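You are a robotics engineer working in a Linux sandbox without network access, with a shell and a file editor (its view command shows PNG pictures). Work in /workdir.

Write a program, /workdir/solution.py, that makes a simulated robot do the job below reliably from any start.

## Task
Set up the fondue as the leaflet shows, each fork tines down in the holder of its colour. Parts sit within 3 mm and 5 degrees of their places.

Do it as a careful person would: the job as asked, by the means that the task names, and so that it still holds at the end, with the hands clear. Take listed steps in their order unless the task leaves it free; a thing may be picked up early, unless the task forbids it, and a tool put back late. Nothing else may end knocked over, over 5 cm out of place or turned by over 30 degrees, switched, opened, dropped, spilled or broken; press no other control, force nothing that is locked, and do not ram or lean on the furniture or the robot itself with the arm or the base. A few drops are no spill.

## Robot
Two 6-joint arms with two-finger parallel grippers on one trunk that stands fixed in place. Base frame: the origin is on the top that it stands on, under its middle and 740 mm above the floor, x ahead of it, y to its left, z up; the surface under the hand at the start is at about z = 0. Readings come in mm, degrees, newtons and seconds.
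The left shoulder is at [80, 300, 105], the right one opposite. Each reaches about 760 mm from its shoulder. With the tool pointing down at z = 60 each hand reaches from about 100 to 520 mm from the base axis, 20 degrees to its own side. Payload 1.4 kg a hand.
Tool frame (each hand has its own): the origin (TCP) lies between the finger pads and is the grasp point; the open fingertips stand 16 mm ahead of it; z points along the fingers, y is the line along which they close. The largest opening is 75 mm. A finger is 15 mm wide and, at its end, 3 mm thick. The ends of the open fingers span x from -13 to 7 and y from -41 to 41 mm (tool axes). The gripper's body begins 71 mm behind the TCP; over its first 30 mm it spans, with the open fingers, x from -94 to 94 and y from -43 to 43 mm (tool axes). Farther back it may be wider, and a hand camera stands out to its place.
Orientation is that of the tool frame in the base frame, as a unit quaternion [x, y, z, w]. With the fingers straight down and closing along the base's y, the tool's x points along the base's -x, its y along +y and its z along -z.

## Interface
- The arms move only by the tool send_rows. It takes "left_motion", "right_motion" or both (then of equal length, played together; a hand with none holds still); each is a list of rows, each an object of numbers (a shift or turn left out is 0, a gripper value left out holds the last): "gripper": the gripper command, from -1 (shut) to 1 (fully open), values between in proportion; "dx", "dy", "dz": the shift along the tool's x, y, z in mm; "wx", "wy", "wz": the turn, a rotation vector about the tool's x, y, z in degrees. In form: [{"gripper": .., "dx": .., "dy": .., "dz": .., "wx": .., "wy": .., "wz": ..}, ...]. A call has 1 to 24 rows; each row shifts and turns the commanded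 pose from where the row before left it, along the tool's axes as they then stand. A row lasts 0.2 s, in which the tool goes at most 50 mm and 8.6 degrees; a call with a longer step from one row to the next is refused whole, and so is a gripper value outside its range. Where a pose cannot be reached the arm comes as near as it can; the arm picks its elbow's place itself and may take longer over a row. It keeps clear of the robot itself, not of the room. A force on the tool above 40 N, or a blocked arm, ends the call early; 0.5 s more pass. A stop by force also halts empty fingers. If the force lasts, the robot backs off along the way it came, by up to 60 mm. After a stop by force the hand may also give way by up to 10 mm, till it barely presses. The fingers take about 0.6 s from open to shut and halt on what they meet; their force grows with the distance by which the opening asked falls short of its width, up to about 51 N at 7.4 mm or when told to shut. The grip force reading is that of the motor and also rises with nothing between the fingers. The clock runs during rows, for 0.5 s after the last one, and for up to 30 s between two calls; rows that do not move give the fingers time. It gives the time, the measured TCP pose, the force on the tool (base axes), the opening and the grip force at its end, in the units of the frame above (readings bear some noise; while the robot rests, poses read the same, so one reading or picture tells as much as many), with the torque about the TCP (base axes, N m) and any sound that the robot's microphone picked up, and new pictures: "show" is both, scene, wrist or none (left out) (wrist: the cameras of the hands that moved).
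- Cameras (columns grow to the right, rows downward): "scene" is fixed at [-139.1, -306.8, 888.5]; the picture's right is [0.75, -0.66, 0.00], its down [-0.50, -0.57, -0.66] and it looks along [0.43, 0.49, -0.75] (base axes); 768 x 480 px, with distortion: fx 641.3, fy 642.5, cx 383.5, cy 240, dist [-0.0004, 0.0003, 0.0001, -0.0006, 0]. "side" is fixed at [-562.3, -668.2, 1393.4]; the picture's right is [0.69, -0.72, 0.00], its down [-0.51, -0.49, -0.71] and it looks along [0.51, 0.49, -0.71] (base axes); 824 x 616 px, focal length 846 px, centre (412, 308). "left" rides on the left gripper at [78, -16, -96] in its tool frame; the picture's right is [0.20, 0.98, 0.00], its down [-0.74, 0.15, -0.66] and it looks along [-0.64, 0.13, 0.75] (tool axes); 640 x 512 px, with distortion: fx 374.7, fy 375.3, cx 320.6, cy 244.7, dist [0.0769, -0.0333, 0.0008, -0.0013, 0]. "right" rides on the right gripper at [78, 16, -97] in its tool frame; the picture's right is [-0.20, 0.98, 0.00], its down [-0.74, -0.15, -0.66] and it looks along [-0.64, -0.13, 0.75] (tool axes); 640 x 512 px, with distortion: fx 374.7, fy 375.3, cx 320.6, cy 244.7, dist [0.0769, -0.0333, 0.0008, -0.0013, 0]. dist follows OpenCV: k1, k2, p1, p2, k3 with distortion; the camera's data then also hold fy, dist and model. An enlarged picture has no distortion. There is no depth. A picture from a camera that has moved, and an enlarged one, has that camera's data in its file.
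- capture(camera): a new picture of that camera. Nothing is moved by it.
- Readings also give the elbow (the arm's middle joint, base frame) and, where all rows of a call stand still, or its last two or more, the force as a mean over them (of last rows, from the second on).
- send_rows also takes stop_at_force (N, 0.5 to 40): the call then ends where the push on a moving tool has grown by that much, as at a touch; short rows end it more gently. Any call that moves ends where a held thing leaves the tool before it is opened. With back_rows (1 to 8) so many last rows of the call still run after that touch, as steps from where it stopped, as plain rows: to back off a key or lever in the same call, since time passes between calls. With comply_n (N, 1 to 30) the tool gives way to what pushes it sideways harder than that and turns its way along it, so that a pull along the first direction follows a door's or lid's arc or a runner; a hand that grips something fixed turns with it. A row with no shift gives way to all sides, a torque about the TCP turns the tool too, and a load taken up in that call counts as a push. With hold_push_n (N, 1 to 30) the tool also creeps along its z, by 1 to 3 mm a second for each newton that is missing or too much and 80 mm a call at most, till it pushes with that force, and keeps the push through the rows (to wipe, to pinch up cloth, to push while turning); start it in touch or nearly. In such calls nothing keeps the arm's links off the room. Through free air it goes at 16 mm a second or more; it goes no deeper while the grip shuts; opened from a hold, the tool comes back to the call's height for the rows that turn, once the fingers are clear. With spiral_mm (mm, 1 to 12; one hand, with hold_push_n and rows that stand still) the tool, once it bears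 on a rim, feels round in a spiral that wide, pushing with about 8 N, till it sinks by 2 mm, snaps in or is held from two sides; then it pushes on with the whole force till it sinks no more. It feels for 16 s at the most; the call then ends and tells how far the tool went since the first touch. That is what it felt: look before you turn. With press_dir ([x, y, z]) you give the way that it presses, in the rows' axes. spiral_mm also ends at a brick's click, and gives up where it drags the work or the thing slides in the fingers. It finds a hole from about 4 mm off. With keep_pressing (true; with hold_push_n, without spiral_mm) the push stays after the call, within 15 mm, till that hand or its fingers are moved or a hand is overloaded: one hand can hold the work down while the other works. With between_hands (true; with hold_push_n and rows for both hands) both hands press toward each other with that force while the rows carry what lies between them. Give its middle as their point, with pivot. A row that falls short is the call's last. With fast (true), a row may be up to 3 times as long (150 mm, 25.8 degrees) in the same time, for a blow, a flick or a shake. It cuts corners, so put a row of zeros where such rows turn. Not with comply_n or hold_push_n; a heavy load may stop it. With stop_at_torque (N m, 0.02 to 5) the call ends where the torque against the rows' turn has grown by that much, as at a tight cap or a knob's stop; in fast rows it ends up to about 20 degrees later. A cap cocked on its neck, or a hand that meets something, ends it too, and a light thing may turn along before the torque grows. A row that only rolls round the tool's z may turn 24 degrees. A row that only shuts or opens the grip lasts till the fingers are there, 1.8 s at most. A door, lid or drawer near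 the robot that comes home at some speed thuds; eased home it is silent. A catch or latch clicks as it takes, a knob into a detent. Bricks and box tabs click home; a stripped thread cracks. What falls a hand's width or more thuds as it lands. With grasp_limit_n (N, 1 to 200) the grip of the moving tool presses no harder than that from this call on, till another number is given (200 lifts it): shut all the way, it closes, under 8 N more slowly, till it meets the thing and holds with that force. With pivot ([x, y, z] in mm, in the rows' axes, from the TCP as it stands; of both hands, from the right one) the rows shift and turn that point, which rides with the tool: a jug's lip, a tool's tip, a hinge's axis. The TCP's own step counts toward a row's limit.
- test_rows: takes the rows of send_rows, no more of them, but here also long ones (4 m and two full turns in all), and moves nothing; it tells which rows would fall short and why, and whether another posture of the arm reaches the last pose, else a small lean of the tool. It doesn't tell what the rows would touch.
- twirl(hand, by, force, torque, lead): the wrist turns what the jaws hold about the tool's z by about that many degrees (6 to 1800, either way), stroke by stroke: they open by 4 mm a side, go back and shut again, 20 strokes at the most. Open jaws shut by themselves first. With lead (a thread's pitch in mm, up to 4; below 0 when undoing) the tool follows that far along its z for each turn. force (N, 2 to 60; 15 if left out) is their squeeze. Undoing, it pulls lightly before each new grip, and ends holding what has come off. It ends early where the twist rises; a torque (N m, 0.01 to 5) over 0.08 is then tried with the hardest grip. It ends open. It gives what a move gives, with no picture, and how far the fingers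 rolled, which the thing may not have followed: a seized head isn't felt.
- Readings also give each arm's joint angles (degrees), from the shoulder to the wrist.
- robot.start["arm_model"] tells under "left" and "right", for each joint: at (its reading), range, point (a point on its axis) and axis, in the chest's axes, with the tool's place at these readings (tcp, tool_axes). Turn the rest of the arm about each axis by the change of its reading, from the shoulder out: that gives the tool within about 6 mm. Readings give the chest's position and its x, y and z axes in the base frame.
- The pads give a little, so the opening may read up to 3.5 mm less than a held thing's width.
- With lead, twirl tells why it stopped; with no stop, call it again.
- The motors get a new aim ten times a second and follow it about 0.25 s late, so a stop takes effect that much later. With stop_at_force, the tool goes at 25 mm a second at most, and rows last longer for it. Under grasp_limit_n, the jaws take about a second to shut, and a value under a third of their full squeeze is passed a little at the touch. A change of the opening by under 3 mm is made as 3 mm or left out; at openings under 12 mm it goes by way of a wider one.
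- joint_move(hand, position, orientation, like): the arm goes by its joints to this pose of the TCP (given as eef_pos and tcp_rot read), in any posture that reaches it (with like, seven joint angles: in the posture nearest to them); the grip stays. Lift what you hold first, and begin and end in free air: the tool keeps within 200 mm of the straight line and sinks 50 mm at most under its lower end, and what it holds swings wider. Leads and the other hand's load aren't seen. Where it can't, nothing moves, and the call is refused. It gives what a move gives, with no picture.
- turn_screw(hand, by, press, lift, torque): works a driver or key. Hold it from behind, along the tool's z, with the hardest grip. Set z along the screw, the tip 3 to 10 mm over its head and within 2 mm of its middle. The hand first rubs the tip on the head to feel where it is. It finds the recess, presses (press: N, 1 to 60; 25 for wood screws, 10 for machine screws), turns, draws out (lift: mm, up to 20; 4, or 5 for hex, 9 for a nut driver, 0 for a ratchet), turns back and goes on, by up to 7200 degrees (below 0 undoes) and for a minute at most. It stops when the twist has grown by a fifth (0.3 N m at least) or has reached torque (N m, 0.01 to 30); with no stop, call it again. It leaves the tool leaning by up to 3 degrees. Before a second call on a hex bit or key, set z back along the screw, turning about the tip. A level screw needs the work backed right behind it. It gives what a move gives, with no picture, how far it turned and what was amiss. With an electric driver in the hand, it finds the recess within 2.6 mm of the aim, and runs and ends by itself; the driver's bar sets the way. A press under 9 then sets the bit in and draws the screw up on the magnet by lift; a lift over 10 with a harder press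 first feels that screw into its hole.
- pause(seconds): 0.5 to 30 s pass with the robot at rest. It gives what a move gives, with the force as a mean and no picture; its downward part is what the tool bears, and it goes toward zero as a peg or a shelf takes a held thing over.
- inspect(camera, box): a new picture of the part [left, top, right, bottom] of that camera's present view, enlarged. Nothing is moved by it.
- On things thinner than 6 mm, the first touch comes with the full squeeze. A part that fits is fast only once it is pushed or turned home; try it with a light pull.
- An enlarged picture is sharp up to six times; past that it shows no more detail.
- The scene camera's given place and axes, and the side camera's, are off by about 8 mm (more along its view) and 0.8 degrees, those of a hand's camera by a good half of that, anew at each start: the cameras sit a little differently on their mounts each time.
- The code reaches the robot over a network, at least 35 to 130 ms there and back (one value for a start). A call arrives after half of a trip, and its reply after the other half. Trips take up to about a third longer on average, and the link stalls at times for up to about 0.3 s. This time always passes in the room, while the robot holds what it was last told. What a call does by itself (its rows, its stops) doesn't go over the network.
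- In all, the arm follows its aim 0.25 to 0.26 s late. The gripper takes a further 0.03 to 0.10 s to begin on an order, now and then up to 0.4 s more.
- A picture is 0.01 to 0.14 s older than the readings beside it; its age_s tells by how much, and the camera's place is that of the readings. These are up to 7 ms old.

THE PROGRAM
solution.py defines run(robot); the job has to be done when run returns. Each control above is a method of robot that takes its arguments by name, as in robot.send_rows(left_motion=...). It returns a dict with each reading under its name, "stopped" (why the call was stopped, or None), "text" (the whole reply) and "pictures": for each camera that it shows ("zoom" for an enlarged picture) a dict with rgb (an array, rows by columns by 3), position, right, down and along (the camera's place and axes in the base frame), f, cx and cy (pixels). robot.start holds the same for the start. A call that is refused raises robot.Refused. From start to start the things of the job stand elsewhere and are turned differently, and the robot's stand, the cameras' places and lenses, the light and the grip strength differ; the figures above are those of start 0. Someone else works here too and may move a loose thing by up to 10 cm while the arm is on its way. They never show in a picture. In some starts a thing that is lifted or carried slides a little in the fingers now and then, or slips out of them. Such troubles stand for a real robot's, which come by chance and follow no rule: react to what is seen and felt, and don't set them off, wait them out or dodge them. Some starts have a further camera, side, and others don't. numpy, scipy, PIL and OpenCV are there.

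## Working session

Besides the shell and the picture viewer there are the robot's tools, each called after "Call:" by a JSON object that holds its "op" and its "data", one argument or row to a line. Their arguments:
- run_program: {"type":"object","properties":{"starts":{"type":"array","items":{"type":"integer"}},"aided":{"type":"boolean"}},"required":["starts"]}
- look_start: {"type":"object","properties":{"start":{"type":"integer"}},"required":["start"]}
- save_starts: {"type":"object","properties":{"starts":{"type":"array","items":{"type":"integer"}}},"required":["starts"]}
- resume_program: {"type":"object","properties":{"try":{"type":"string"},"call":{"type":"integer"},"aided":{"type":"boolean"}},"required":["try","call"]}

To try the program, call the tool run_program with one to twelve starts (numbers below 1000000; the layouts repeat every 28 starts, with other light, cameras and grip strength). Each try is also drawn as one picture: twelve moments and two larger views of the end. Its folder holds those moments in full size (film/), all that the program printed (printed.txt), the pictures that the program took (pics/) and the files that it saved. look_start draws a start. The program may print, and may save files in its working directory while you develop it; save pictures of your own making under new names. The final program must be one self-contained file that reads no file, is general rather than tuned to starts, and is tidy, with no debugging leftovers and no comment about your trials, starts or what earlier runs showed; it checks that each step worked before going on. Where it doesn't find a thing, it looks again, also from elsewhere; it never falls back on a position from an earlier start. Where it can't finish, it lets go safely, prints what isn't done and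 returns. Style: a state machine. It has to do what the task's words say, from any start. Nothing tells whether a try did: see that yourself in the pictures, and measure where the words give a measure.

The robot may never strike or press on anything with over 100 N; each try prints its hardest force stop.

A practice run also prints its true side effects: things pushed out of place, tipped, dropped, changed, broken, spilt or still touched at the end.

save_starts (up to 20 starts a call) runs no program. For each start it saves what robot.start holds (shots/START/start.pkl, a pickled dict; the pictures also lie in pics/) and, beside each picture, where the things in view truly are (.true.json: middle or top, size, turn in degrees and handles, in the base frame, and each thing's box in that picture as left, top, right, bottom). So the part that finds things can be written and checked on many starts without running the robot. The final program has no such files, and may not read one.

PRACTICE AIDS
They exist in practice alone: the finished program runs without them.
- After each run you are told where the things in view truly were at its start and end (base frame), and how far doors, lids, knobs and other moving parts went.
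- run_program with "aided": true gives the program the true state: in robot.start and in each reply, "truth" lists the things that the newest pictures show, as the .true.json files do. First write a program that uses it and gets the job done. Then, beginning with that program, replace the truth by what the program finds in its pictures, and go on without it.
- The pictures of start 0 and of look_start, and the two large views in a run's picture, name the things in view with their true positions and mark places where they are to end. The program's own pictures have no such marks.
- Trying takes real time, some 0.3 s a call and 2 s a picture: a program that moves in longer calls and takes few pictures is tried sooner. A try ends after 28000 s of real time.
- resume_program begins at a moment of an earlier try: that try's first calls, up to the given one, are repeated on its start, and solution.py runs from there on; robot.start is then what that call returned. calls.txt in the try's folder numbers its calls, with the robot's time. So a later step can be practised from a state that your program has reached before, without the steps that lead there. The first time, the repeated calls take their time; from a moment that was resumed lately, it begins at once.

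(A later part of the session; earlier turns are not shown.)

```bash
cd /workdir/dev/src; wc -l *.py; cat f_arm.py
```

```text
   237 a_geom.py
   120 b_shapes.py
    85 c_belief.py
   211 d_see.py
    85 e_find.py
   251 f_arm.py
   118 g_things.py
   227 h_room.py
   238 i_watch.py
   155 j_plan.py
   347 k_job.py
  2074 total
# ---------------------------------------------------------------- the arms

UPPER_ARM, FOREARM, FOREARM_BEND, WRIST_LINK, HAND_LENGTH, HAND_OFFSET = 264.0, 245.0, 60.0, 74.0, 166.6, 44.0
LOWEST, HIGHEST = np.array([-140, -88, 29, -88, -88, -118]), np.array([140, 118, 175, 88, 88, 118])
JOINT_AXES = (2, 1, 1, 1, 0, 2)
LINK_WEIGHTS = ((0, (0, 0, 0)), (14, (0, 0, 132)), (10, (-55, 0, 122)), (4.7, (0, 0, 50)), (4, (0, 0, 40)), (8, (4, 0, 72)))
FULL_GAP = 75.0


def link_poses(q):
    """Poses of the six links and of the tool against the arm's foot."""
    q, T, poses = np.asarray(q), np.eye(4), []
    steps = (0, 0, 0), (20, 0, 0), (0, 0, UPPER_ARM), (-FOREARM_BEND, 0, FOREARM), (0, 0, WRIST_LINK), (0, 0, 0)
    for i, (step, axis) in enumerate(zip(steps, JOINT_AXES)):
        T = T @ at(*step) @ about(axis, q[..., i])
        poses.append(T)
    return [*poses, T @ at(HAND_OFFSET, 0, HAND_LENGTH)]


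def joint_angles(T):
    """The joint angles for tool poses against the arm's foot; the elbow's is 0 where they are out of reach."""
    wrist = (T @ at(-HAND_OFFSET, 0, -HAND_LENGTH))[..., :3, 3]
    swing = bearing(wrist)
    R = rz(-swing) @ T
    yaw = -np.arcsin(np.clip(R[..., 1, 2], -1, 1)) / RAD
    pitch = wrap(np.arctan2(R[..., 0, 2], R[..., 2, 2]) / RAD - 150) + 150
    roll = bearing((rx(-yaw) @ ry(-pitch) @ R)[..., 0])
    out = norm(wrist[..., :2]) - 20 - WRIST_LINK * np.sin(pitch * RAD)
    rise = wrist[..., 2] - WRIST_LINK * np.cos(pitch * RAD)
    forearm = np.hypot(FOREARM, FOREARM_BEND)
    fold = (out ** 2 + rise ** 2 - UPPER_ARM ** 2 - forearm ** 2) / (2 * UPPER_ARM * forearm)
    bend = np.arccos(np.clip(fold, -1, 1))
    shoulder = (np.arctan2(out, rise) - np.arctan2(forearm * np.sin(bend), UPPER_ARM + forearm * np.cos(bend))) / RAD
    elbow = (bend + np.arctan2(FOREARM_BEND, FOREARM)) / RAD * (np.abs(fold) < 0.98)
    return np.stack([swing, shoulder, elbow, pitch - shoulder - elbow, yaw, roll], -1)


class Tool(Frame):
    """Where a hand truly is. Each joint differs from its reading by an offset, a bend under load, backlash and play."""

    OFFSET, BEND, LASH, PLAY, LOAD = (slice(i, min(i + 6, 25)) for i in range(0, 25, 6))
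    PLAY_SIGMAS = np.array([0.06, 0.05, 0.05, 0.08, 0.08, 0.08])
    SIGMAS = np.r_[1.2, 1.2, 1.5, 2.2, 2.2, 2.2, 0, 0.04, 0.05, 0.25, 0.6, 0, [0.04] * 6, PLAY_SIGMAS, 0]

    def __init__(self, foot, read):
        super().__init__(parent=foot)
        self.values = np.zeros(25)
        self.values[self.BEND], self.values[self.LASH] = (0, 0.03, 0.04, 0.4, 1.2, 0), (-0.11, -0.01, 0, -0.02, -0.07, -0.03)
        self.read, self.heading, self.load_place = read, np.zeros(6), np.zeros(3)
        self.correct(0)

    def torques(self, q):
        """Gravity's torques on the joints (N m): from the arm itself, and from each newton of a load."""
        poses = link_poses(q)
        origins, axes = (np.array([T[:3, k] for T, k in zip(poses, columns)]) for columns in ([3] * 6, JOINT_AXES))
        places = np.array([carry(T, place) for T, (_, place) in zip(poses, LINK_WEIGHTS)] + [carry(poses[6], self.load_place)])
        each = (np.cross(places[:, None] - origins, -UP) * axes).sum(2) / 1000
        return np.array([weight for weight, _ in LINK_WEIGHTS]) @ np.tril(each[:6]), each[6]

    def errors(self, q):
        own, load = self.torques(q)
        v = self.values
        return v[self.OFFSET] + v[self.BEND] * (own + v[self.LOAD] * load) + v[self.LASH] * self.heading + v[self.PLAY]

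    def correct(self, step):
        self.values += step
        self.q = self.read + self.errors(self.read)
        self.poses = link_poses(self.q)
        self.T = self.poses[6]

    def slopes(self):
        J = np.array([np.r_[np.cross(T[:3, k], self.T[:3, 3] - T[:3, 3]) * RAD, T[:3, k]] for T, k in zip(self.poses, JOINT_AXES)]).T
        own, load = self.torques(self.read)
        return np.c_[J, J * (own + self.values[self.LOAD] * load), J * self.heading, J, J @ (self.values[self.BEND] * load)]

    def follow(self, read, belief):
        moved, self.read = read - self.read, read
        self.heading = np.clip(self.heading + moved / 0.1, -1, 1)
        keep = np.exp(-np.sqrt(norm(moved) / 10))
        self.values[self.PLAY] *= keep
        belief.loosen(self.slots[self.PLAY], self.PLAY_SIGMAS * np.sqrt(1 - keep ** 2), keep)
        self.correct(0)

    def bear(self, weight, place, belief):
        self.values[self.LOAD], self.load_place = weight, place
        belief.loosen(self.slots[self.LOAD], [weight / 2], 0)
        self.correct(0)


def row(step):
    return dict(zip(("dx", "dy", "dz", "wx", "wy", "wz"), np.r_[step[:3, 3], turn_of(step[:3, :3])].tolist()))


class Stopped(Exception):
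    """A move has ended short of its goal."""


class Arm:
    GIVE = np.array([0, 0.28, 0.28, 7, 7, 7])           # degrees by which the motors give way for each N m of a load
    STICK = np.array([0.5, 0.5, 0.7, 1.1, 1.1, 1.1])    # degrees by which friction may hold the joints off their command
    MOST_TRIM = np.array([10, 10, 10, 3, 3, 3])
    MOST_LAG = 40                                       # mm by which the tool may stay behind its command

    def __init__(self, robot, belief, name, team):
        self.robot, self.belief, self.name, self.team = robot, belief, name, team
        self.side = 1 if name == "left" else -1
        self.drawn_foot = at(60, 300 * self.side, 104.8)
        self.foot = belief.add(Frame(self.drawn_foot), (2, 2, 4, 0.7, 0.9, 0.2))
        self.command = self.read_pose(robot.start)
        self.tool = belief.add(Tool(self.foot, joint_angles(inv(self.drawn_foot) @ self.command)), Tool.SIGMAS)
        self.lens = robot.start["pictures"][name]
        self.camera = belief.add(Frame(inv(self.command) @ camera_pose(self.lens), self.tool), (4, 3, 5.5, 0.35, 0.35, 0.35))
        self.body = PALM, camera_housing(self.side)
        self.body_skin = np.vstack([shape.skin(3, 0.2) for shape in self.body])
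        self.held, self.grip, self.weight, self.trim = None, None, 0.0, np.zeros(6)
        self.stirred = self.dazzled = False
        self.note(robot.start)

    def read_pose(self, reply):
        return pose(Rotation.from_quat(reply[self.name + "_tcp_rot"]).as_matrix(), reply[self.name + "_eef_pos"])

    def note(self, reply):
        self.tool.follow(joint_angles(inv(self.drawn_foot) @ self.read_pose(reply)), self.belief)
        self.gap = reply[self.name + "_finger_gap"]

    def calm(self):
        """Lets the arms come to rest."""
        if any(arm.stirred for arm in self.team):
            reply = self.robot.pause(seconds=0.5)
            for arm in self.team:
                arm.note(reply)
                arm.stirred = False

    def picture(self, part=None):
        if part:
            return self.robot.inspect(camera=self.name, box=part)["pictures"]["zoom"]
        return self.robot.capture(camera=self.name)["pictures"][self.name]

    def distrust(self, share):
        """Opens the calibration to correction again, by a share of the first doubt about it."""
        self.belief.loosen(self.tool.slots[Tool.OFFSET], share * Tool.SIGMAS[Tool.OFFSET])

    def parts(self, q=None, gap=None):
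        """The fingers, the hand's body and the links, as they stand now or at other joint angles."""
        poses = self.tool.poses if q is None else link_poses(q)
        return [Frame(poses[6], self.foot, fingers(round(gap or self.gap, 1)), 1.0),
                *[Frame(poses[6], self.foot, shape, 2.0) for shape in self.body],
                *[Frame(T, self.foot, shape, berth=20) for T, shape in zip(poses, LINKS)]]

    def angles(self, poses):
        return joint_angles(inv(self.foot.world) @ poses)

    def leeway(self, q):
        """Degrees to the nearest joint limit."""
        read = q - self.tool.errors(self.tool.read)
        return np.minimum(read - LOWEST, HIGHEST - read).min(-1)

    def bear(self, thing):
        """Reckons from now on with the weight of this thing in the hand, or with none."""
        self.weight = thing.weight if thing else 0.0
        self.tool.bear(self.weight, carry(thing.T, thing.shape.middle) if thing else np.zeros(3), self.belief)

    def sag(self, read):
        return self.GIVE * self.weight * self.tool.torques(read)[1]

    def commanded(self):
        return joint_angles(inv(self.drawn_foot) @ self.command)

    def rebase(self):
        """The robot may shift its command unasked; in free air it can't lie far from where the arm has come to rest."""
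        lag = self.tool.read - self.sag(self.tool.read) - self.commanded()
        self.command = self.drawn_foot @ link_poses(self.commanded() + lag - lag.clip(-self.STICK, self.STICK))[6]

    def send(self, path, gap=None, **options):
        """Moves through these true joint angles, one row each."""
        if self.leeway(np.array(path)).min() < -10:
            raise Stopped(f"the way leaves the {self.name} arm's reach")
        reads = [q - self.tool.errors(q - self.tool.errors(q)) for q in path]
        self.play(self.drawn_foot @ link_poses([read - self.sag(read) for read in reads])[6], gap, **options)

    def play(self, commands, gap=None, **options):
        grip = {} if gap is None else {"gripper": float(np.clip(2 * gap / FULL_GAP - 1, -1, 1))}
        for first in range(0, len(commands), 24):
            batch = commands[first:first + 24]
            rows = [row(inv(a) @ b) | grip for a, b in chain([self.command, *batch])]
            reply = self.robot.send_rows(**{self.name + "_motion": rows}, **options)
            self.command, self.stirred = batch[-1], True
            for arm in self.team:
                arm.note(reply)
            if reply["stopped"]:
                self.command, self.trim = self.read_pose(reply), np.zeros(6)
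                raise Stopped(reply["stopped"])
            if norm(link_poses(self.aimed())[6][:3, 3] - self.tool.T[:3, 3]) > self.MOST_LAG:
                self.rebase()
                raise Stopped(f"the {self.name} arm does not follow")

    def rest(self, rows, gap=None):
        self.play([self.command] * rows, gap)

    def aimed(self):
        """The true joint angles that the present command asks for."""
        read = self.commanded() + self.sag(self.commanded())
        return read + self.tool.errors(read)

    def swing(self, stops, speed=1.0, gap=None, **options):
        """Moves the joints evenly to each of these true angles in turn, easing in and out."""
        path, start = [], self.aimed()
        for stop in stops:
            for count in itertools.count(1):
                shares = np.arange(count + 1) / count
                leg = start + np.outer(0.3 * shares + 0.35 * (1 - np.cos(np.pi * shares)), stop - start)
                T = link_poses(leg)[6]
                steps = inv(T[:-1]) @ T[1:]
                if norm(steps[:, :3, 3]).max() < 44 * speed and norm(turn_of(steps[:, :3, :3])).max() < 8 * speed:
                    break
            path, start = [*path, *leg[1:]], stop
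        self.trim = np.zeros(6)
        self.send(path, gap, **options)
        self.rebase()

    def slide(self, goal, pace=6.0, **options):
        """Moves the tool straight to a true pose, by so many mm in each row."""
        start = self.foot.world @ link_poses(self.aimed())[6]
        way = change(start, changed(goal, self.trim))
        count = int(max(norm(way[:3]) / pace, norm(way[3:]) / min(pace / 2, 6))) + 1
        self.send(self.angles(np.array([changed(start, way * (i + 1) / count) for i in range(count)])), **options)

    def draw_off(self, shift):
        """Moves the tool straight into free air."""
        self.slide(at(*shift) @ self.tool.world)
        self.rebase()

    def approach(self, goal, point, gains=0.7, **options):
        """Slides to a true pose, trims the next command by what a point that rides with the tool falls short, and gives that."""
        self.slide(goal, **options)
        error = change(self.tool.world @ at(*point), goal @ at(*point))
        step = lever(-goal[:3, :3] @ point) @ (error * gains * (1, 1, 1, 0.7, 0.7, 0.7))
        self.trim = np.clip(self.trim + step, -self.MOST_TRIM, self.MOST_TRIM)
        return error

    def bring(self, goal, gains=0.7, **options):
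        """Approaches the pose in which the held thing is at a goal."""
        return self.approach(goal @ inv(self.held.T), self.held.T[:3, 3], gains, **options)

    def settle(self, goal, point, within, tries=4, **options):
        """Approaches a pose till the point is within so many mm of its place."""
        for _ in range(tries):
            trim, error = self.trim, self.approach(goal, point, **options)
            if norm(error[:3]) < within and norm(error[3:]) < 0.5 + within:
                self.trim = trim
                break
```

```bash
cd /workdir/dev/src; cat k_job.py
```

```text
# ---------------------------------------------------------------- taking hold of things and putting them down

class Hands(Planner):
    TOUCH = 24                                          # N; more than the joints' friction shows
    CLOSING = np.array([1.5, 1.5, 1.5, 2, 2, 2])        # how far a thing moves as fingers shut or open on it
    TUMBLE = np.array([9, 9, 6, 6, 6, 6])               # how far it may end from below where it fell onto its seat
    SLIDING = np.array([1.2, 0.1, 1.2, 0.3, 2, 0.7])    # how far it may creep in them, in the tool's axes

    def doubt_grip(self, arm, sigmas):
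        reach = lever(arm.held.T[:3, 3] - (0, 0, 10))
        self.belief.loosen(arm.held.slots, reach @ np.diag(sigmas ** 2.0) @ reach.T)

    @staticmethod
    def gripping(arm):
        return max(arm.grip.width - 7, 0.8) < arm.gap < arm.grip.width + 4

    def mislay(self, thing):
        """Notes that a thing may have fallen anywhere."""
        self.belief.hand_over(thing, None)
        thing.fall()

    def lose(self, arm):
        """Notes that what an arm held has fallen, perhaps onto its seat."""
        thing, arm.held = arm.held, None
        arm.bear(None)
        if thing.offset and norm(thing.world[:2, 3] - self.seat(thing)[:2, 3]) < 35:
            self.belief.hand_over(thing, self.slate)
            thing.T = at(*thing.T[:2, 3], thing.place[2]) @ rz(bearing(thing.T[:3, 0]))
            self.belief.loosen(thing.slots, self.TUMBLE)
        else:
            self.mislay(thing)
            thing.T = at(*carry(thing.world, thing.shape.middle)[:2], 0) @ thing.on_table

    def check_held(self, arm, sliding=1.0, witness=None):
        """Looks how a thing sits in the hand."""
        thing = arm.held
        for sigmas in (sliding * self.SLIDING, 4 * self.CLOSING):
            if not self.gripping(arm):
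                raise Setback(f"the {thing.name} has slipped from the hand")
            self.doubt_grip(arm, sigmas)
            seen = {witness and self.look(witness, thing)[thing], self.look(arm)[thing]}
            if False not in seen:
                return
        if True not in seen:
            raise Setback(f"the {thing.name} is not in the hand as it should be")

    def grasp(self, arm, thing, grip):
        """Brings the open fingers round a thing and shuts them; gives False if it turns out to lie elsewhere."""
        def aim(distance):
            return thing.world @ withdrawn(grip, distance)

        arm.rest(3, grip.opening)
        planned, seen = aim(0), []
        self.go(arm, arm.angles(aim(grip.depth + HOVER)))
        for distance, within in ((grip.depth + 5, 1.5), (3, 1.2), (0, 0.9)):
            seen.append(self.look(arm)[thing])
            if distance and (False in seen or True not in seen):
                thing.missing = thing.parent is None
                raise Setback(f"the {thing.name} is not where it was")
            if apart(planned, aim(0), 30) > 15:
                return False
            arm.settle(aim(distance), np.array([0, 0, 12]), within, stop_at_force=self.TOUCH)
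        arm.rest(4, 0)
        arm.grip = grip
        if not self.gripping(arm):
            arm.rest(3, grip.opening)
            self.belief.loosen(thing.slots, 3 * self.CLOSING)
            raise Setback(f"the fingers missed the {thing.name}")
        arm.held = thing
        self.belief.hand_over(thing, arm.tool)
        self.doubt_grip(arm, self.CLOSING)
        return True

    def withdraw(self, arm, thing, grip, gap):
        """Opens the fingers to a gap and draws them off a thing."""
        arm.rest(4, gap)
        arm.held = None
        arm.rebase()
        arm.draw_off(thing.world[:3, :3] @ grip.out * (grip.depth + HOVER))

    def line_up(self, arm, goal, depth, sure):
        """Glides a held thing down to just over its seat, which keeps the joints' friction steady; gives the arm that watches."""
        thing, watchers = arm.held, [self.other(arm)] * (sure < np.inf)
        witness = self.study(thing, watchers, sure)
        for within in (1.3, 1.6, 1.9, 2.2, 2.6):
            for height in (15, 11, 7):
                arm.bring(up(depth + height) @ goal())
            self.check_held(arm, 0.25, witness)
            witness = self.study(thing, watchers, 1.6 * sure) or witness
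            error = arm.bring(up(depth + 3) @ goal())
            if norm(error[:2]) < within + 2 * (not watchers) and norm(error[3:]) < within:
                break
            arm.slide(up(depth + HOVER) @ goal() @ inv(thing.T))
        else:
            raise Setback(f"the {thing.name} can't be lined up")
        return witness

    def lower(self, arm, goal, depth, resting):
        """Lowers a held thing into its seat in short steps, as long as it follows; near the end it takes its resting pose."""
        thing, height, step = arm.held, depth + 3, 5
        while height > 0:
            height, step = max(height - step, 0), 9 if 18 < height < depth - 10 else 5
            error = arm.bring(up(height) @ goal() @ (resting if height < 20 else np.eye(4)), 0.4, stop_at_force=self.TOUCH)
            entered = height - error[2] < depth - 8
            if -error[2] > (13 if entered else 7) or norm(error[:2]) > 6:
                raise Setback(f"the {thing.name} does not go down")
        if error[2] > -3 or entered:
            arm.settle(goal() @ resting @ inv(thing.T), thing.T[:3, 3], 0.9, 3, stop_at_force=self.TOUCH)

    def release(self, arm, goal, parent):
        """Gives a thing's weight over to what it stands on and opens the fingers."""
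        thing = arm.held
        grip, resting = self.present_grip(arm), up(np.clip(goal[2, 3] - thing.world[2, 3], -2, 0) - 1) @ arm.tool.world
        self.belief.hand_over(thing, parent)
        self.belief.loosen(thing.slots, self.CLOSING)
        arm.bear(None)
        arm.slide(resting, pace=4)
        self.withdraw(arm, thing, grip, min(grip.width + 12, FULL_GAP))

    def put(self, arm, goal, depth=0, parent=None):
        """Brings what an arm holds into the pose that goal() gives, and leaves it there; gives the arm that watched."""
        thing, planned, allowance = arm.held, goal() @ inv(arm.held.T), np.zeros(3)
        resting, sure, near = (thing.resting, thing.sure, thing.near) if parent else (np.eye(4), np.inf, np.inf)

        def aim():
            if parent and parent.missing or apart(planned, goal() @ inv(thing.T), 30) > 22:
                raise Setback(f"the {thing.name} or its seat is not where it was")
            return at(*allowance) @ goal()

        self.go(arm, arm.angles(up(depth + HOVER) @ planned))
        self.check_held(arm)
        for attempt in itertools.count():
            witness = self.line_up(arm, aim, depth, sure)
            self.lower(arm, aim, depth, resting)
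            self.check_held(arm, 0.5, witness)
            miss = change(thing.world @ up(depth), goal() @ resting @ up(depth))
            if miss[2] < -max(3.5 if parent else 6, depth / 6) or parent and norm(miss[:2]) > 4:
                raise Setback(f"the {thing.name} is not in its seat")
            if norm(miss[:2]) < near + 0.25 * attempt:
                self.release(arm, goal(), parent)
                return witness
            allowance[:2] += 0.5 * miss[:2]
            arm.slide(up(depth + HOVER) @ aim() @ inv(thing.T))

    def put_away(self, arm, passing_on):
        """Sets what an arm holds down on a free spot, or else where it came from; tells whether there was such a spot."""
        thing = arm.held
        if thing in self.forks:
            thing.face(-UP)
        spot = self.best_spot(arm, thing, self.present_grip(arm), passing_on)
        self.park(self.other(arm))
        self.put(arm, lambda: thing.origin if spot is None else spot, thing.depth * (spot is None))
        if self.look(arm)[thing] and thing in self.stack and spot is not None:
            self.belief.level(thing, None, 0)
        return spot is not None

    def misfit(self, thing):
        """How far a thing is from sitting in its place, as a share of what is allowed."""
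        off = norm(np.array([self.seat(thing)[:3, 3], carry(self.slate.world, thing.place)]) - thing.world[:3, 3]).max()
        lean = angle_between(thing.world[:3, 2], self.slate.world[:3, 2])
        spin = abs(wrap(bearing((inv(self.slate.world) @ thing.world)[:3, 0]), thing.period)) if thing.period > ROUND else 0
        return max(off / 3, lean / 5, spin / 5)

    def sight(self, thing, haste):
        """Makes sure of a thing's pose on the slate."""
        self.study(thing, self.arms, haste * thing.sure)
        if self.vagueness(thing) > 3:
            self.mislay(thing)
            raise Setback(f"the {thing.name} is not to be seen in its place")

    def verify(self, thing, allowed):
        """Checks how a thing sits; the more setbacks it has had, the more is allowed."""
        if self.misfit(thing) > allowed - 0.25:
            self.study(thing, self.arms, thing.sure)
        thing.placed = self.misfit(thing) < allowed + 0.1 * min(self.setbacks[thing], 3)
        if not thing.placed:
            raise Setback(f"the {thing.name} does not sit right")


# ---------------------------------------------------------------- the job, as a state machine

class Job(Hands):
    """Each state is a method that gives the next one."""

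    MOST_SETBACKS = 10                          # with any one thing
    BERTH = 7                                   # mm that hands keep from the finished stack
    SHOVE = np.array([1, 1, 0, 0, 0, 1])        # how far the pot may be pushed as it is covered

    def __init__(self, robot):
        super().__init__(robot)
        self.troubles = Setback, Stopped, robot.Refused, np.linalg.LinAlgError
        self.setbacks = collections.Counter()
        self.pot, *self.covers = self.stack[3:]
        self.due = self.thing = self.arm = self.spin = None
        self.awake = self.regrip = False

    def run(self):
        state = self.wake
        while state:
            try:
                state = state()
            except self.troubles as trouble:
                print(f"Setback in {state.__name__}: {trouble}")
                self.setbacks[self.thing] += 1
                state = self.recover if self.setbacks[self.thing] < self.MOST_SETBACKS else self.give_up

    def wake(self):
        for arm in self.arms:
            arm.swing([arm.aimed() - (0, 30, 0, 0, 0, 0)], 0.8)
        for arm in self.arms:
            self.park(arm)
            for turn_aside in (-25, 25, 0):
                if self.sight_fingers(arm):
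                    break
                self.go(arm, arm.aimed() + (0, 0, 0, 0, turn_aside, 0))
        self.awake = True
        return self.survey

    def survey(self):
        self.look_for(self.things)
        return self.choose

    def choose(self):
        forks = sorted(self.forks, key=lambda fork: (not isinstance(fork.parent, Tool), self.setbacks[fork] // 3))
        self.due = due = next((thing for thing in (*self.stack, *forks) if not thing.placed), None)
        if due is None:
            return self.review
        for part in self.stack:
            part.berth = self.BERTH * (due in forks)
        in_the_way = [thing for thing in self.stack[self.stack.index(due):] if thing.parent is self.slate] if due in self.stack else []
        self.arm = arm = next((arm for arm in self.arms if arm.held), None)
        self.thing = thing = arm.held if arm else [due, *in_the_way][-1]
        if not self.look_for([self.slate, thing]):
            raise Setback(f"the {thing.name if thing.missing else 'slate'} can't be found")
        if thing.offset is None:
            self.slate.missing = True
            raise Setback("the holders' colours are not clear")
        if arm is None:
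            hopeful = thing.parent is self.slate and (self.vagueness(thing) > 3 or thing is due and self.misfit(thing) < thing.allowed)
            return self.check if hopeful else self.pick
        self.spin = self.best_seating(arm, 2 * self.setbacks[thing]) if thing is due and not self.regrip else None
        if self.spin is not None:
            return self.place
        if arm.grip.kind == "offer" and self.best_taking(self.other(arm), thing)[0] < np.inf:
            return self.hand_over
        return self.set_down

    def pick(self):
        thing = self.thing
        thing.origin, thing.placed, self.regrip, seated = thing.world, False, False, thing.parent is self.slate
        arm, grip = self.best_pick(thing, thing is self.due, 3 * self.setbacks[thing])
        self.park(self.other(arm))
        if self.grasp(arm, thing, grip):
            arm.bear(thing)
            arm.draw_off(UP * (HOVER + 15 + thing.depth * seated))
            self.check_held(arm)
        return self.choose

    def hand_over(self):
        giver, taker, fork = self.arm, self.other(self.arm), self.thing
        q, grip = self.best_meeting(giver, self.best_taking(taker, fork)[1])
        self.regrip = False
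        self.park(taker)
        self.go(giver, q)
        self.check_held(giver)
        if self.grasp(taker, fork, grip):
            giver.bear(None)
            taker.bear(fork)
            self.withdraw(giver, fork, giver.grip, giver.grip.opening)
            self.check_held(taker, 1, giver)
            self.park(giver)
        return self.choose

    def set_down(self):
        self.thing.ferried += 1
        if not self.put_away(self.arm, True):
            raise Setback(f"no free spot for the {self.thing.name}")
        return self.choose

    def place(self):
        arm, thing = self.arm, self.thing
        self.park(self.other(arm))
        witness = self.put(arm, lambda: self.target(thing) @ self.spin, thing.depth, self.slate)
        if thing in self.covers:
            self.belief.loosen(self.pot.slots, self.SHOVE)
        if witness:
            self.look(witness, thing)
        self.look(arm)
        return self.check

    def check(self):
        self.sight(self.thing, 1.3)
        if self.thing in self.covers:
            self.sight(self.pot, 1.6)
            self.verify(self.pot, self.pot.allowed + 0.15)
        self.verify(self.thing, self.thing.allowed)
        return self.choose

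    def review(self):
        outer = [*self.stack[2:], *self.forks]
        for thing in outer:
            self.belief.loosen(thing.slots, self.CLOSING)
        for self.thing in reversed(outer):
            self.sight(self.thing, 2)
        for self.thing in outer:
            self.verify(self.thing, min(self.thing.allowed + 0.25, 1))
        return self.finish

    def recover(self):
        if not self.awake:
            return self.wake
        for arm in self.arms:
            arm.rest(2)
            if arm.held and arm.gap < max(arm.grip.width - 10, 0.8):
                self.lose(arm)
            if arm.held:
                self.belief.hand_over(arm.held, arm.tool)
                arm.bear(arm.held)
                self.regrip = arm.grip.kind != "take" and self.setbacks[arm.held] % 4 == 3
            if self.room_to_move(arm, arm.aimed()[None])[0][0] < 10:
                rise = arm.held.depth + HOVER if arm.held else 40
                arm.swing([self.raised(arm, arm.aimed(), arm.tool.T[2, 3] + rise * share) for share in (0.3, 0.6, 1)], 0.3)
        return self.choose

    def finish(self):
        for arm in self.arms:
            self.park(arm)
        print("The fondue is set up.")

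    def give_up(self):
        print("Not done:", ", ".join(thing.name for thing in (*self.stack, *self.forks) if not thing.placed))
        for arm in self.arms:
            with contextlib.suppress(*self.troubles):
                if arm.held:
                    self.put_away(arm, False)
            with contextlib.suppress(*self.troubles):
                if arm.held:
                    arm.slide(up(-carry(arm.held.world, arm.held.shape.surface)[:, 2].min()) @ arm.tool.world, stop_at_force=8)
            with contextlib.suppress(*self.troubles):
                if arm.held:
                    self.belief.hand_over(arm.held, None)
                    self.withdraw(arm, arm.held, arm.grip, arm.grip.opening)
                self.park(arm)


def run(robot):
    Job(robot).run()
```

```bash
cd /workdir/dev/src; cat j_plan.py g_things.py
```

```text
# ---------------------------------------------------------------- choosing arms, grips, and places to pass things on

HOVER = 22          # how far clear of a thing the fingers stop for a first look, and a part over its seat
DETOUR = 12         # what a hand-over costs against other ways
FERRY = 36          # what it costs to set a thing down on the way


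def withdrawn(grip, distance):
    """The tool's pose in the thing's frame, so far back from a grip."""
    return at(*grip.out * distance) @ grip.pose


def grip_ends(grips):
    """The tool's poses in the thing's frame at these grips, and where the way to them begins."""
    return np.array([[withdrawn(grip, share * (grip.depth + HOVER)) for grip in grips] for share in (0, 1)])


class Planner(Watch):
    def seat(self, thing):
        """A thing's pose on its support."""
        return pose(self.slate.world[:3, :3], carry(thing.support.world, thing.offset))

    def target(self, thing):
        """Where to put a thing: as near to its place on the slate as to that on its support."""
        return (self.seat(thing) + self.slate.world @ at(*thing.place)) / 2

    @staticmethod
    def strain(arm, poses):
        """How near an arm comes to its limits in going through the poses along the first axis."""
        leeway = arm.leeway(arm.angles(poses)).min(0)
        return np.where(leeway > (0.5 if arm.held else 3.5), 40 / leeway.clip(1), np.inf)

    def awkwardness(self, arm, poses, gap, obstacles):
        """The strain of these poses and how little room they leave; plans keep a margin that the grip, once taken, may use up."""
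        costs = self.strain(arm, poses).ravel()
        for stage in poses.reshape(len(poses), -1, 4, 4):
            left = np.flatnonzero(np.isfinite(costs))
            for batch in np.array_split(left, len(left) // 300 + 1) if len(left) else ():
                room, from_clutter = self.clearance(arm, arm.angles(stage[batch]), gap, obstacles, floor=-1.5)
                least = room.min(1).clip(-5)
                costs[batch] += np.where(least > (-2 if arm.held else 0.3), 5 * np.exp(-least / 1.5), np.inf)
                costs[batch] += 0.25 * np.exp(-room.clip(0) / 6).sum(1) + 0.02 * (20 - from_clutter).clip(0, 60).sum(1)
        return costs.reshape(poses.shape[1:-2])

    def fixed(self, without):
        return [*self.standing([without]), self.mast]

    def pick_costs(self, arm, thing, T, grips):
        obstacles = [*self.fixed(thing), Frame(T, shape=thing.shape)]
        return self.awkwardness(arm, T @ grip_ends(grips), max(grip.opening for grip in grips), obstacles) + [grip.cost for grip in grips]

    def put_costs(self, arm, thing, goals, grips, depth):
        """The cost of bringing a thing down to each goal (rows) with each grip (columns), and of leaving it there."""
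        held, left = goals[:, None] @ grip_ends(grips)[:, None]
        gap = min(grips[0].width + 12, FULL_GAP)
        return self.awkwardness(arm, np.array([held, left, up(depth + HOVER) @ held]), gap, self.fixed(thing))

    def seat_costs(self, arm, thing, grips):
        return self.put_costs(arm, thing, self.seat(thing) @ rz(np.arange(0, 360, thing.period)), grips, thing.depth)

    def best_taking(self, arm, thing):
        """The cost and the grip with which an arm would best take a fork from the other, to seat it."""
        grips = [grip for grip in thing.grips if grip.kind == "take"][::len(TURNS)]
        if not grips:
            return np.inf, None
        costs = self.seat_costs(arm, thing, grips).min(0) + [grip.cost for grip in grips]
        return DETOUR + costs.min(), grips[costs.argmin()]

    def finish_costs(self, arm, thing):
        """For each of a thing's grips, the cost of seating it once this arm holds it so."""
        passed_on = np.where([grip.kind == "offer" for grip in thing.grips], self.best_taking(self.other(arm), thing)[0], np.inf)
        return np.minimum(self.seat_costs(arm, thing, thing.grips).min(0), passed_on)

    def best_pick(self, thing, due, whim):
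        """The arm and the grip (give or take a whim) to pick a thing up with: to seat it if it is due, else to set it down."""
        picks = np.array([self.pick_costs(arm, thing, thing.world, thing.grips) for arm in self.arms])
        if not np.isfinite(picks).any():
            thing.missing = thing.parent is None
            raise Setback(f"no hand can get at the {thing.name}")
        finishes = np.array([self.finish_costs(arm, thing) if due and np.isfinite(costs).any() else costs + np.inf
                             for arm, costs in zip(self.arms, picks)])
        for attempt in range(5):
            ferrying = FERRY * (1 + (attempt + thing.ferried) ** 3)
            costs = picks + finishes.clip(None, ferrying) + self.random.uniform(0, whim + 4 * attempt, picks.shape)
            i, k = np.unravel_index(costs.argmin(), costs.shape)
            if finishes[i, k] < np.inf or self.best_spot(self.arms[i], thing, thing.grips[k]) is not None:
                return self.arms[i], thing.grips[k]
            if attempt == 1:
                self.look_for_room()
        raise Setback(f"no free spot for the {thing.name}")

    @staticmethod
    def present_grip(arm):
        return arm.grip._replace(pose=inv(arm.held.T))

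    def best_seating(self, arm, whim):
        """The turn (give or take a whim) with which an arm best seats what it holds, or None if it can't."""
        costs = self.seat_costs(arm, arm.held, [self.present_grip(arm)])[:, 0]
        costs += self.random.uniform(0, whim, len(costs))
        return rz(costs.argmin() * arm.held.period) if np.isfinite(costs).any() else None

    def free_spots(self, thing):
        """Poses in which a thing would lie on bare table, and how much room each leaves round it."""
        bare = self.bare | (self.nearest(TABLE + (0, 0, 5), [Frame(thing.origin, shape=thing.shape)]) < 1)
        bare &= self.nearest(TABLE + (0, 0, 5), self.fixed(thing)) > 10
        poses = (pose(p=TABLE[bare])[:, None] @ rz(TURNS) @ thing.on_table).reshape(-1, 4, 4)
        outlines = carry(poses, thing.shape.surface[::5]) * (1, 1, 0)
        return poses, KDTree(TABLE[~bare]).query(outlines)[0].min(1)

    def best_spot(self, arm, thing, grip, passing_on=True):
        """Where an arm should set down a thing that it holds so, for one of the arms to seat it from there; or None."""
        poses, room = self.free_spots(thing)
        costs = self.strain(arm, poses @ grip_ends([grip])) + np.where(room > 22, 250 / room.clip(22, 70), np.inf)
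        chosen = self.random.permutation(np.flatnonzero(np.isfinite(costs)))[:300]
        poses, costs, takers = poses[chosen], costs[chosen], []
        for taker in self.arms if passing_on else ():
            finishes = self.finish_costs(taker, thing)
            if np.isfinite(finishes).any():
                takers.append((taker, [each for each, cost in zip(thing.grips, finishes) if cost < np.inf], finishes[finishes < np.inf]))
        hopes = costs + np.min([(self.strain(taker, poses[:, None] @ grip_ends(grips)[:, None]) + finishes).min(1)
                                for taker, grips, finishes in takers] or [0 * costs], 0)
        options = []
        for i in np.argsort(hopes)[:np.isfinite(hopes).sum()]:
            cost = costs[i] + self.put_costs(arm, thing, poses[i:i + 1], [grip], 0)[0, 0]
            if np.isfinite(cost) and takers:
                cost += min((self.pick_costs(taker, thing, poses[i], grips) + finishes).min() for taker, grips, finishes in takers)
            options += [(cost, i)] * bool(np.isfinite(cost))
            if len(options) == 10:
                break
        return poses[min(options)[1]] if options else None

    def best_meeting(self, giver, grip):
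        """Joint angles at which one arm offers its fork, and the turn about it with which the other takes this grip."""
        taker, fork, count = self.other(giver), giver.held, 4000
        places = self.random.uniform((200, -120, 140), (460, 160, 340), (count, 3))
        forks = pose(Rotation.from_quat(self.random.normal(size=(count, 4))).as_matrix(), places) @ up(-grip.pose[2, 3])
        gives = forks @ grip_ends([self.present_grip(giver)])
        costs = self.strain(giver, gives) + 0.01 * places[:, 2]
        forks, gives, costs = forks[costs < np.inf], gives[:, costs < np.inf], costs[costs < np.inf]
        takes = forks[:, None] @ rz(TURNS) @ grip_ends([grip])[:, None]
        hopes, options = costs[:, None] + self.strain(taker, takes), []
        for i in np.argsort(hopes.min(1))[:np.isfinite(hopes.min(1)).sum()]:
            q = giver.angles(gives[0, i])
            if min(room.min() for room in self.clearance(giver, q[None], giver.gap, self.fixed(fork), fork)) > 30:
                totals = costs[i] + self.awkwardness(taker, takes[:, i], grip.opening, [*self.fixed(fork), *giver.parts(q)])
                k = totals.argmin()
                if totals[k] < np.inf:
                    leaving = self.awkwardness(giver, gives[:, i:i + 1], giver.grip.opening, taker.parts(taker.angles(takes[0, i, k]), 12))
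                    options += [(totals[k] + leaving[0], i, k)] * bool(leaving[0] < np.inf)
            if len(options) == 25:
                break
        if not options:
            raise Setback(f"the hands can't meet with the {fork.name}")
        _, i, k = min(options)
        return giver.angles(gives[0, i]), grip._replace(pose=rz(TURNS[k]) @ grip.pose)
# ---------------------------------------------------------------- the things, their seats and the ways to hold them

# A grip is the tool's pose in the thing's frame. The fingers come and go along out, and overlap the thing by depth.
Grip = collections.namedtuple("Grip", "pose out depth width opening cost kind")
ROUND = 15          # the steps in which turns about a thing's own axis are tried
TURNS = np.arange(0, 360, ROUND)


def pinch(floor, tilt, contact=0):
    """The tool over a pinch along y: its fingertips reach down to floor and are centred so far above that."""
    return at(-contact * np.tan((21 - tilt) * RAD), 0, floor + 6 * abs(np.sin(tilt * RAD))) @ ry(180 - tilt) @ at(-1, 0, -16)


def upright_grips(shape, width, opening, floor, contact=0, offset=0, lean=0):
    """Grips from above, across the thing's middle or else on its wall, which lies offset from that and may lean."""
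    return [Grip(rz(yaw) @ at(0, side * offset, floor) @ rx(-side * lean) @ pinch(0, tilt, contact), UP,
                 shape.high[2] - floor, width, opening, 0.06 * abs(tilt - 12) * (2 if offset else 1), "top")
            for tilt in range(-10, 51, 10) for side in ((1, -1) if offset else (1,)) for yaw in TURNS]


def fork_grips(*higher):
    """Grips across a lying fork's handle (whose y points up), at its foot or so much higher, and along the handle from its end."""
    across = [Grip(up(104 + rise) @ rz(spin) @ rx(-90) @ rz(flip) @ pinch(-4.5, tilt), np.array([0, 1, 0]), 11, 12, 28,
                   0.04 * (abs(tilt) + abs(spin) + rise), "offer" if flip * (tilt - 10) < 0 and not rise else "across")
              for rise in (0, *higher) for flip in (90, -90) for tilt in (-15, 0, 15, 30) for spin in (-20, -10, 0, 10, 20)]
    along = [Grip(rz(yaw) @ pinch(122, tilt), UP, 35, 12, 34, 0.3 * (tilt - 12), "take") for tilt in (12, 16, 20, 26) for yaw in TURNS]
    return across + along


class Thing(Frame):
    """A part of the set. It looks the same again after a turn by period about its own axis."""

    on_table = resting = np.eye(4)                      # its poses on the bare table and in its seat
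    lying = [on_table]                                  # the poses in which it may be found
    sure = 0.6                                          # mm; the doubt that is borne about it against its support
    near = 4.0                                          # mm; how near to its place it has to stand before the fingers open
    allowed = 0.8                                       # the share of the tolerances that it may use up when just seated
    FOUND = np.array([30, 30, 0.3, 0.2, 0.2, 20])       # the doubt about a pose that comes from a search
    FALLEN = np.array([30, 30, 12, 8, 8, 20])

    def __init__(self, name, shape, period, weight=0.0, grips=(), support=None, offset=None, depth=0.0):
        """Its seat lies at offset on its support, and it sinks into that by depth."""
        super().__init__(shape=shape)
        self.name, self.period, self.weight, self.grips = name, period, weight, grips
        self.support, self.offset, self.depth = support, offset, depth
        self.known, self.missing, self.fallen, self.placed = False, True, False, False
        self.origin, self.ferried = None, 0         # where it was last picked up, and how often it was set down on the way
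        self.table_turns = np.arange(0, period, 4) if period > ROUND else np.zeros(1)

    @property
    def place(self):
        """Where it belongs on the slate."""
        return self.support.place + self.offset if self.support else np.zeros(3)

    def suits_ground(self, view, table, fit):
        """Whether a fit is borne out by what lies round it; all but slender things have edges enough to do without."""
        return True

    def fall(self):
        self.placed, self.missing, self.fallen = False, True, True

    def correct(self, step):
        if self.period == ROUND:
            axis = self.T[:3, 2]
            step = np.r_[step[:3], step[3:] - axis * (axis @ step[3:])]
        super().correct(step)


class Fork(Thing):
    on_table = up(6) @ rx(88) @ up(-120)
    lying = [up(17) @ rx(87) @ up(-120), on_table]      # the first is on the forks' rest
    resting = at(0, 2, 0) @ rx(-1.5)        # it leans least if its tines stand at the side to which it leans
    sure, allowed = 1.1, 0.94
    SPINE, BERTH = np.outer(np.arange(55, 160, 11), UP), 10     # the axis above a holder, and the mm that hands keep from it
    FOUND = np.array([30, 30, 4, 1.5, 1.5, 20])
    PATCHES = [np.linspace((x, 0, low), (x, 0, high), 6)        # the handle, then what lies beside, before and behind it
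               for x, low, high in ((0, 103, 151), (-10, 103, 151), (10, 103, 151), (-5, 55, 85), (5, 55, 85), (0, 165, 185))]

    def __init__(self, colour, slate):
        super().__init__(colour + " fork", fork_shape(colour), ROUND, 0.2, fork_grips(), slate, None, HOLDER_TOP - HOLDER_FLOOR)
        self.table_turns = np.arange(0, 360, 4)

    def suits_ground(self, view, table, fit):
        """Seen well from above, a handle differs from all round it, as a leaflet's margin does not; it lies low where the table is bare."""
        T, eye = fit.placed.world, view.world[:3, 3]
        facing = T @ rz(bearing(carry(inv(T), eye)) - 90)
        handle, *around = (view.colours(carry(facing, patch), fit.others) for patch in self.PATCHES)
        if len(handle) < 3 or unit(eye - carry(T, self.shape.middle))[2] < 0.45:
            return False
        ground = has_colour(np.vstack(around), table, "table")
        bare, low = not view.dazzled and ground.sum() > 0.8 * len(ground), carry(fit.thing.world, 120 * UP)[2] < 11
        return bare == low and all(norm(np.log(np.median(patch, 0) / np.median(handle, 0))) > 0.13 for patch in around if len(patch) >= 3)

    def fall(self):
        super().fall()
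        self.grips = fork_grips(20, 40)

    def correct(self, step):
        super().correct(step)
        if self.parent is None:
            self.face(UP)

    def face(self, direction):
        """Turns the frame about the fork's axis till its y is nearest to a direction in the parent's axes."""
        self.T = self.T @ rz(bearing(direction @ self.T[:3, :3]) - 90)


def fondue_set():
    """The slate, the stack in the leaflet's order, and the forks."""
    slate = Thing("slate", SLATE, 360)
    burner = Thing("burner", BURNER, ROUND, 1.5, upright_grips(BURNER, 56, 75, 9), slate, (SEAT, 0, SLATE_TOP), 6)
    ring = Thing("flame ring", FLAME_RING, 45, 0.5, upright_grips(FLAME_RING, 56, 75, 2.5), burner, (0, 0, 22.9), 8)
    stand = Thing("stand", STAND, 120, 2.8, upright_grips(STAND, 26, 46, 52, 10, 49), slate, (SEAT, 0, SLATE_TOP), 12)
    pot = Thing("pot", POT, 180, 4, upright_grips(POT, 5, 26, 36, 19, 49.9, 6.4), stand, (0, 0, 64), 7)
    guard = Thing("splash guard", GUARD, ROUND, 1.3, upright_grips(GUARD, 68, 75, 17), pot, (0, 0, 49), 7)
    lid = Thing("lid", LID, ROUND, 0.7, upright_grips(LID, 22, 44, 14), guard, (0, 0, 18.7), 6)
    pot.near, pot.allowed, lid.near = 1.1, 0.6, 1.5         # these two have play in their seats
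    return slate, [burner, ring, stand, pot, guard, lid], [Fork(colour, slate) for colour in COLOURS]
```

```bash
cd /workdir/dev; ls ../runs | tail -20; cat fz.py; cat moved.py; cat lg.py; cat ed.py; ls ../runs/027*
```

```text
025_start385
025_start386
025_start387
025_start400
025_start401
025_start402
025_start403
026_start390
026_start391
026_start392
026_start393
026_start394
026_start395
026_start397
026_start399
026_start404
026_start405
026_start406
026_start407
027_start392
"""fz.py: the upward force during the descents of logged grasps"""
import glob,re,sys,numpy as np,collections
np.set_printoptions(precision=1,suppress=True,linewidth=200)
G=[]
for f in sorted(glob.glob('/workdir/runs/0*_start*/log.txt')):
    if f.split('/')[3][:3] not in sys.argv[1:]: continue
    cur=None
    for l in open(f):
        w=l.split()
        if len(w)>3 and w[2]=='grasp':
            m=re.search(r'grasp (\w+) (.*?) (top|across|offer|take) tilt (\d+) at \[(.*?)\]',l)
            cur=dict(run=f.split('/')[3],n=int(w[0]),arm=m[1],thing=m[2],kind=m[3],at=np.array(m[5].split(),float),A=[],stage=0); G.append(cur)
        elif cur and len(w)>2 and w[2]=='look': cur['stage']+=1
        elif cur and len(w)>2 and w[2]=='app':
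            e,t,F=[np.array(x.split(),float) for x in re.findall(r'\[(.*?)\]',l)]; cur['A'].append((cur['stage'],e[2],t[2],F[2]))
        elif len(w)>2 and w[2] in('grasped','SETBACK'):
            if cur: cur['end']=' '.join(w[2:])[:50]
            cur=None
G=[g for g in G if g['kind']!='take' and g['A']]
for name in('burner','flame ring','stand','pot','splash guard','lid','fork'):
  for low in ((0,1) if name=='fork' else (None,)):
    S=[g for g in G if g['thing'].endswith(name) and (low is None or (g['at'][2]<23)==low)]
    free=[a[3] for g in S for a in g['A'] if a[0]==1]; late=[max(a[3] for a in g['A'] if a[0]>1) for g in S if g['A'][-1][0]>1]
    rise=[max(a[3] for a in g['A'] if a[0]>1)-max(a[3] for a in g['A'] if a[0]==1) for g in S if g['A'][-1][0]>1]
    P=[0,5,50,95,99,100]; print(name,low,len(S),'free',np.percentile(free,P),'late',np.percentile(late,P),'rise',np.percentile(rise,P))
for g in G:
    A=np.array(g['A'])
    if A[-1,0]>1 and A[A[:,0]>1,3].max()-A[A[:,0]==1,3].max()>7: print(g['run'],g['n'],g['thing'],g['at'],'st',A[:,0].astype(int),'ez',A[:,1],'Fz',A[:,3].round(),g.get('end'))
"""Practice only: skips the stack; shifts a fork onto the bare table and forgets that, then lets another fall."""
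import os,re
import wrap as W
from wrap import *
import drops
class Ex(drops.Ex):
    def survey(s):
        r=super().survey()
        for t in s.stack: t.placed=True
        keep=['white fork',s.second]
        for f in s.forks: f.placed=f.name not in keep
        s.todo=s.forks[3]; s.old=s.todo.T.copy(); s.forks.sort(key=lambda f:f.name[0]!='w'); return r
    def best_seating(s,arm,whim): return None if arm.held is s.todo else super().best_seating(arm,whim)
    def best_pick(s,thing,due,whim): return super().best_pick(thing,due and thing is not s.todo,whim)
    def hand_over(s): return s.set_down() if s.thing is s.todo else super().hand_over()
    hand_over.__name__='hand_over'
    def free_spots(s,thing):
        P,room=super().free_spots(thing)
        if thing is s.todo: room=room-0.15*(norm(P[:,:3,3]-s.old[:3,3])-120).clip(0)*(room>0); 
        return P,room
    def put_away(s,arm,on):
        t=arm.held; r=super().put_away(arm,on and t is not s.todo)
        if t is s.todo and r:
            s.todo=None; c=carry(t.world,t.shape.middle); Log.w('SHIFTED',t.name,c)
            s.explore(lambda spots:np.exp(-(norm(spots-c)/100)**2),4); Log.w('FORGOTTEN')
            for a in s.arms: s.park(a)
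            t.T=s.old; t.ferried=0; s.belief.loosen(t.slots,np.array([1,1,1,.5,.5,.5]),0)
        return r
    def review(s): return s.finish
def run(robot):
    n=int(re.search(r'start(\d+)',os.getcwd())[1]); Ex.second=COLOURS[n%3]+' fork'; Ex.plan={Ex.second:(.15,.35,.55,.75)[n%4]}; Ex.todo=None
    W.run(robot,Ex)
import sys,glob,re
# lg.py START from to  (newest run of that start)
d=sorted(glob.glob('/workdir/runs/*_start'+sys.argv[1]))[-1]; a,b=int(sys.argv[2]),int(sys.argv[3]); w=int(sys.argv[4]) if len(sys.argv)>4 else 200
for l in open(d+'/log.txt'):
    try: n=int(l[:4])
    except ValueError: print(l,end=''); continue
    if a<=n<=b and 'moved leaflet' not in l: print(re.sub(r'\[ ','[',re.sub(r' +',' ',l.strip()))[:w])
def sub(f,a,b,n=1):
    p=f if '/' in f else '/workdir/dev/src/'+f
    s=open(p).read(); assert s.count(a)>=1,(f,a); assert n==0 or s.count(a)==n,(f,a,s.count(a)); open(p,'w').write(s.replace(a,b))
def between(f,a,b,new):
    p=f if '/' in f else '/workdir/dev/src/'+f
    s=open(p).read(); assert s.count(a)==1,(f,a,s.count(a)); i=s.index(a); j=s.index(b,i+1) if b else len(s); open(p,'w').write(s[:i]+new+s[j:])
calls.txt
film
film.png
pics
printed.txt
solution.py
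```

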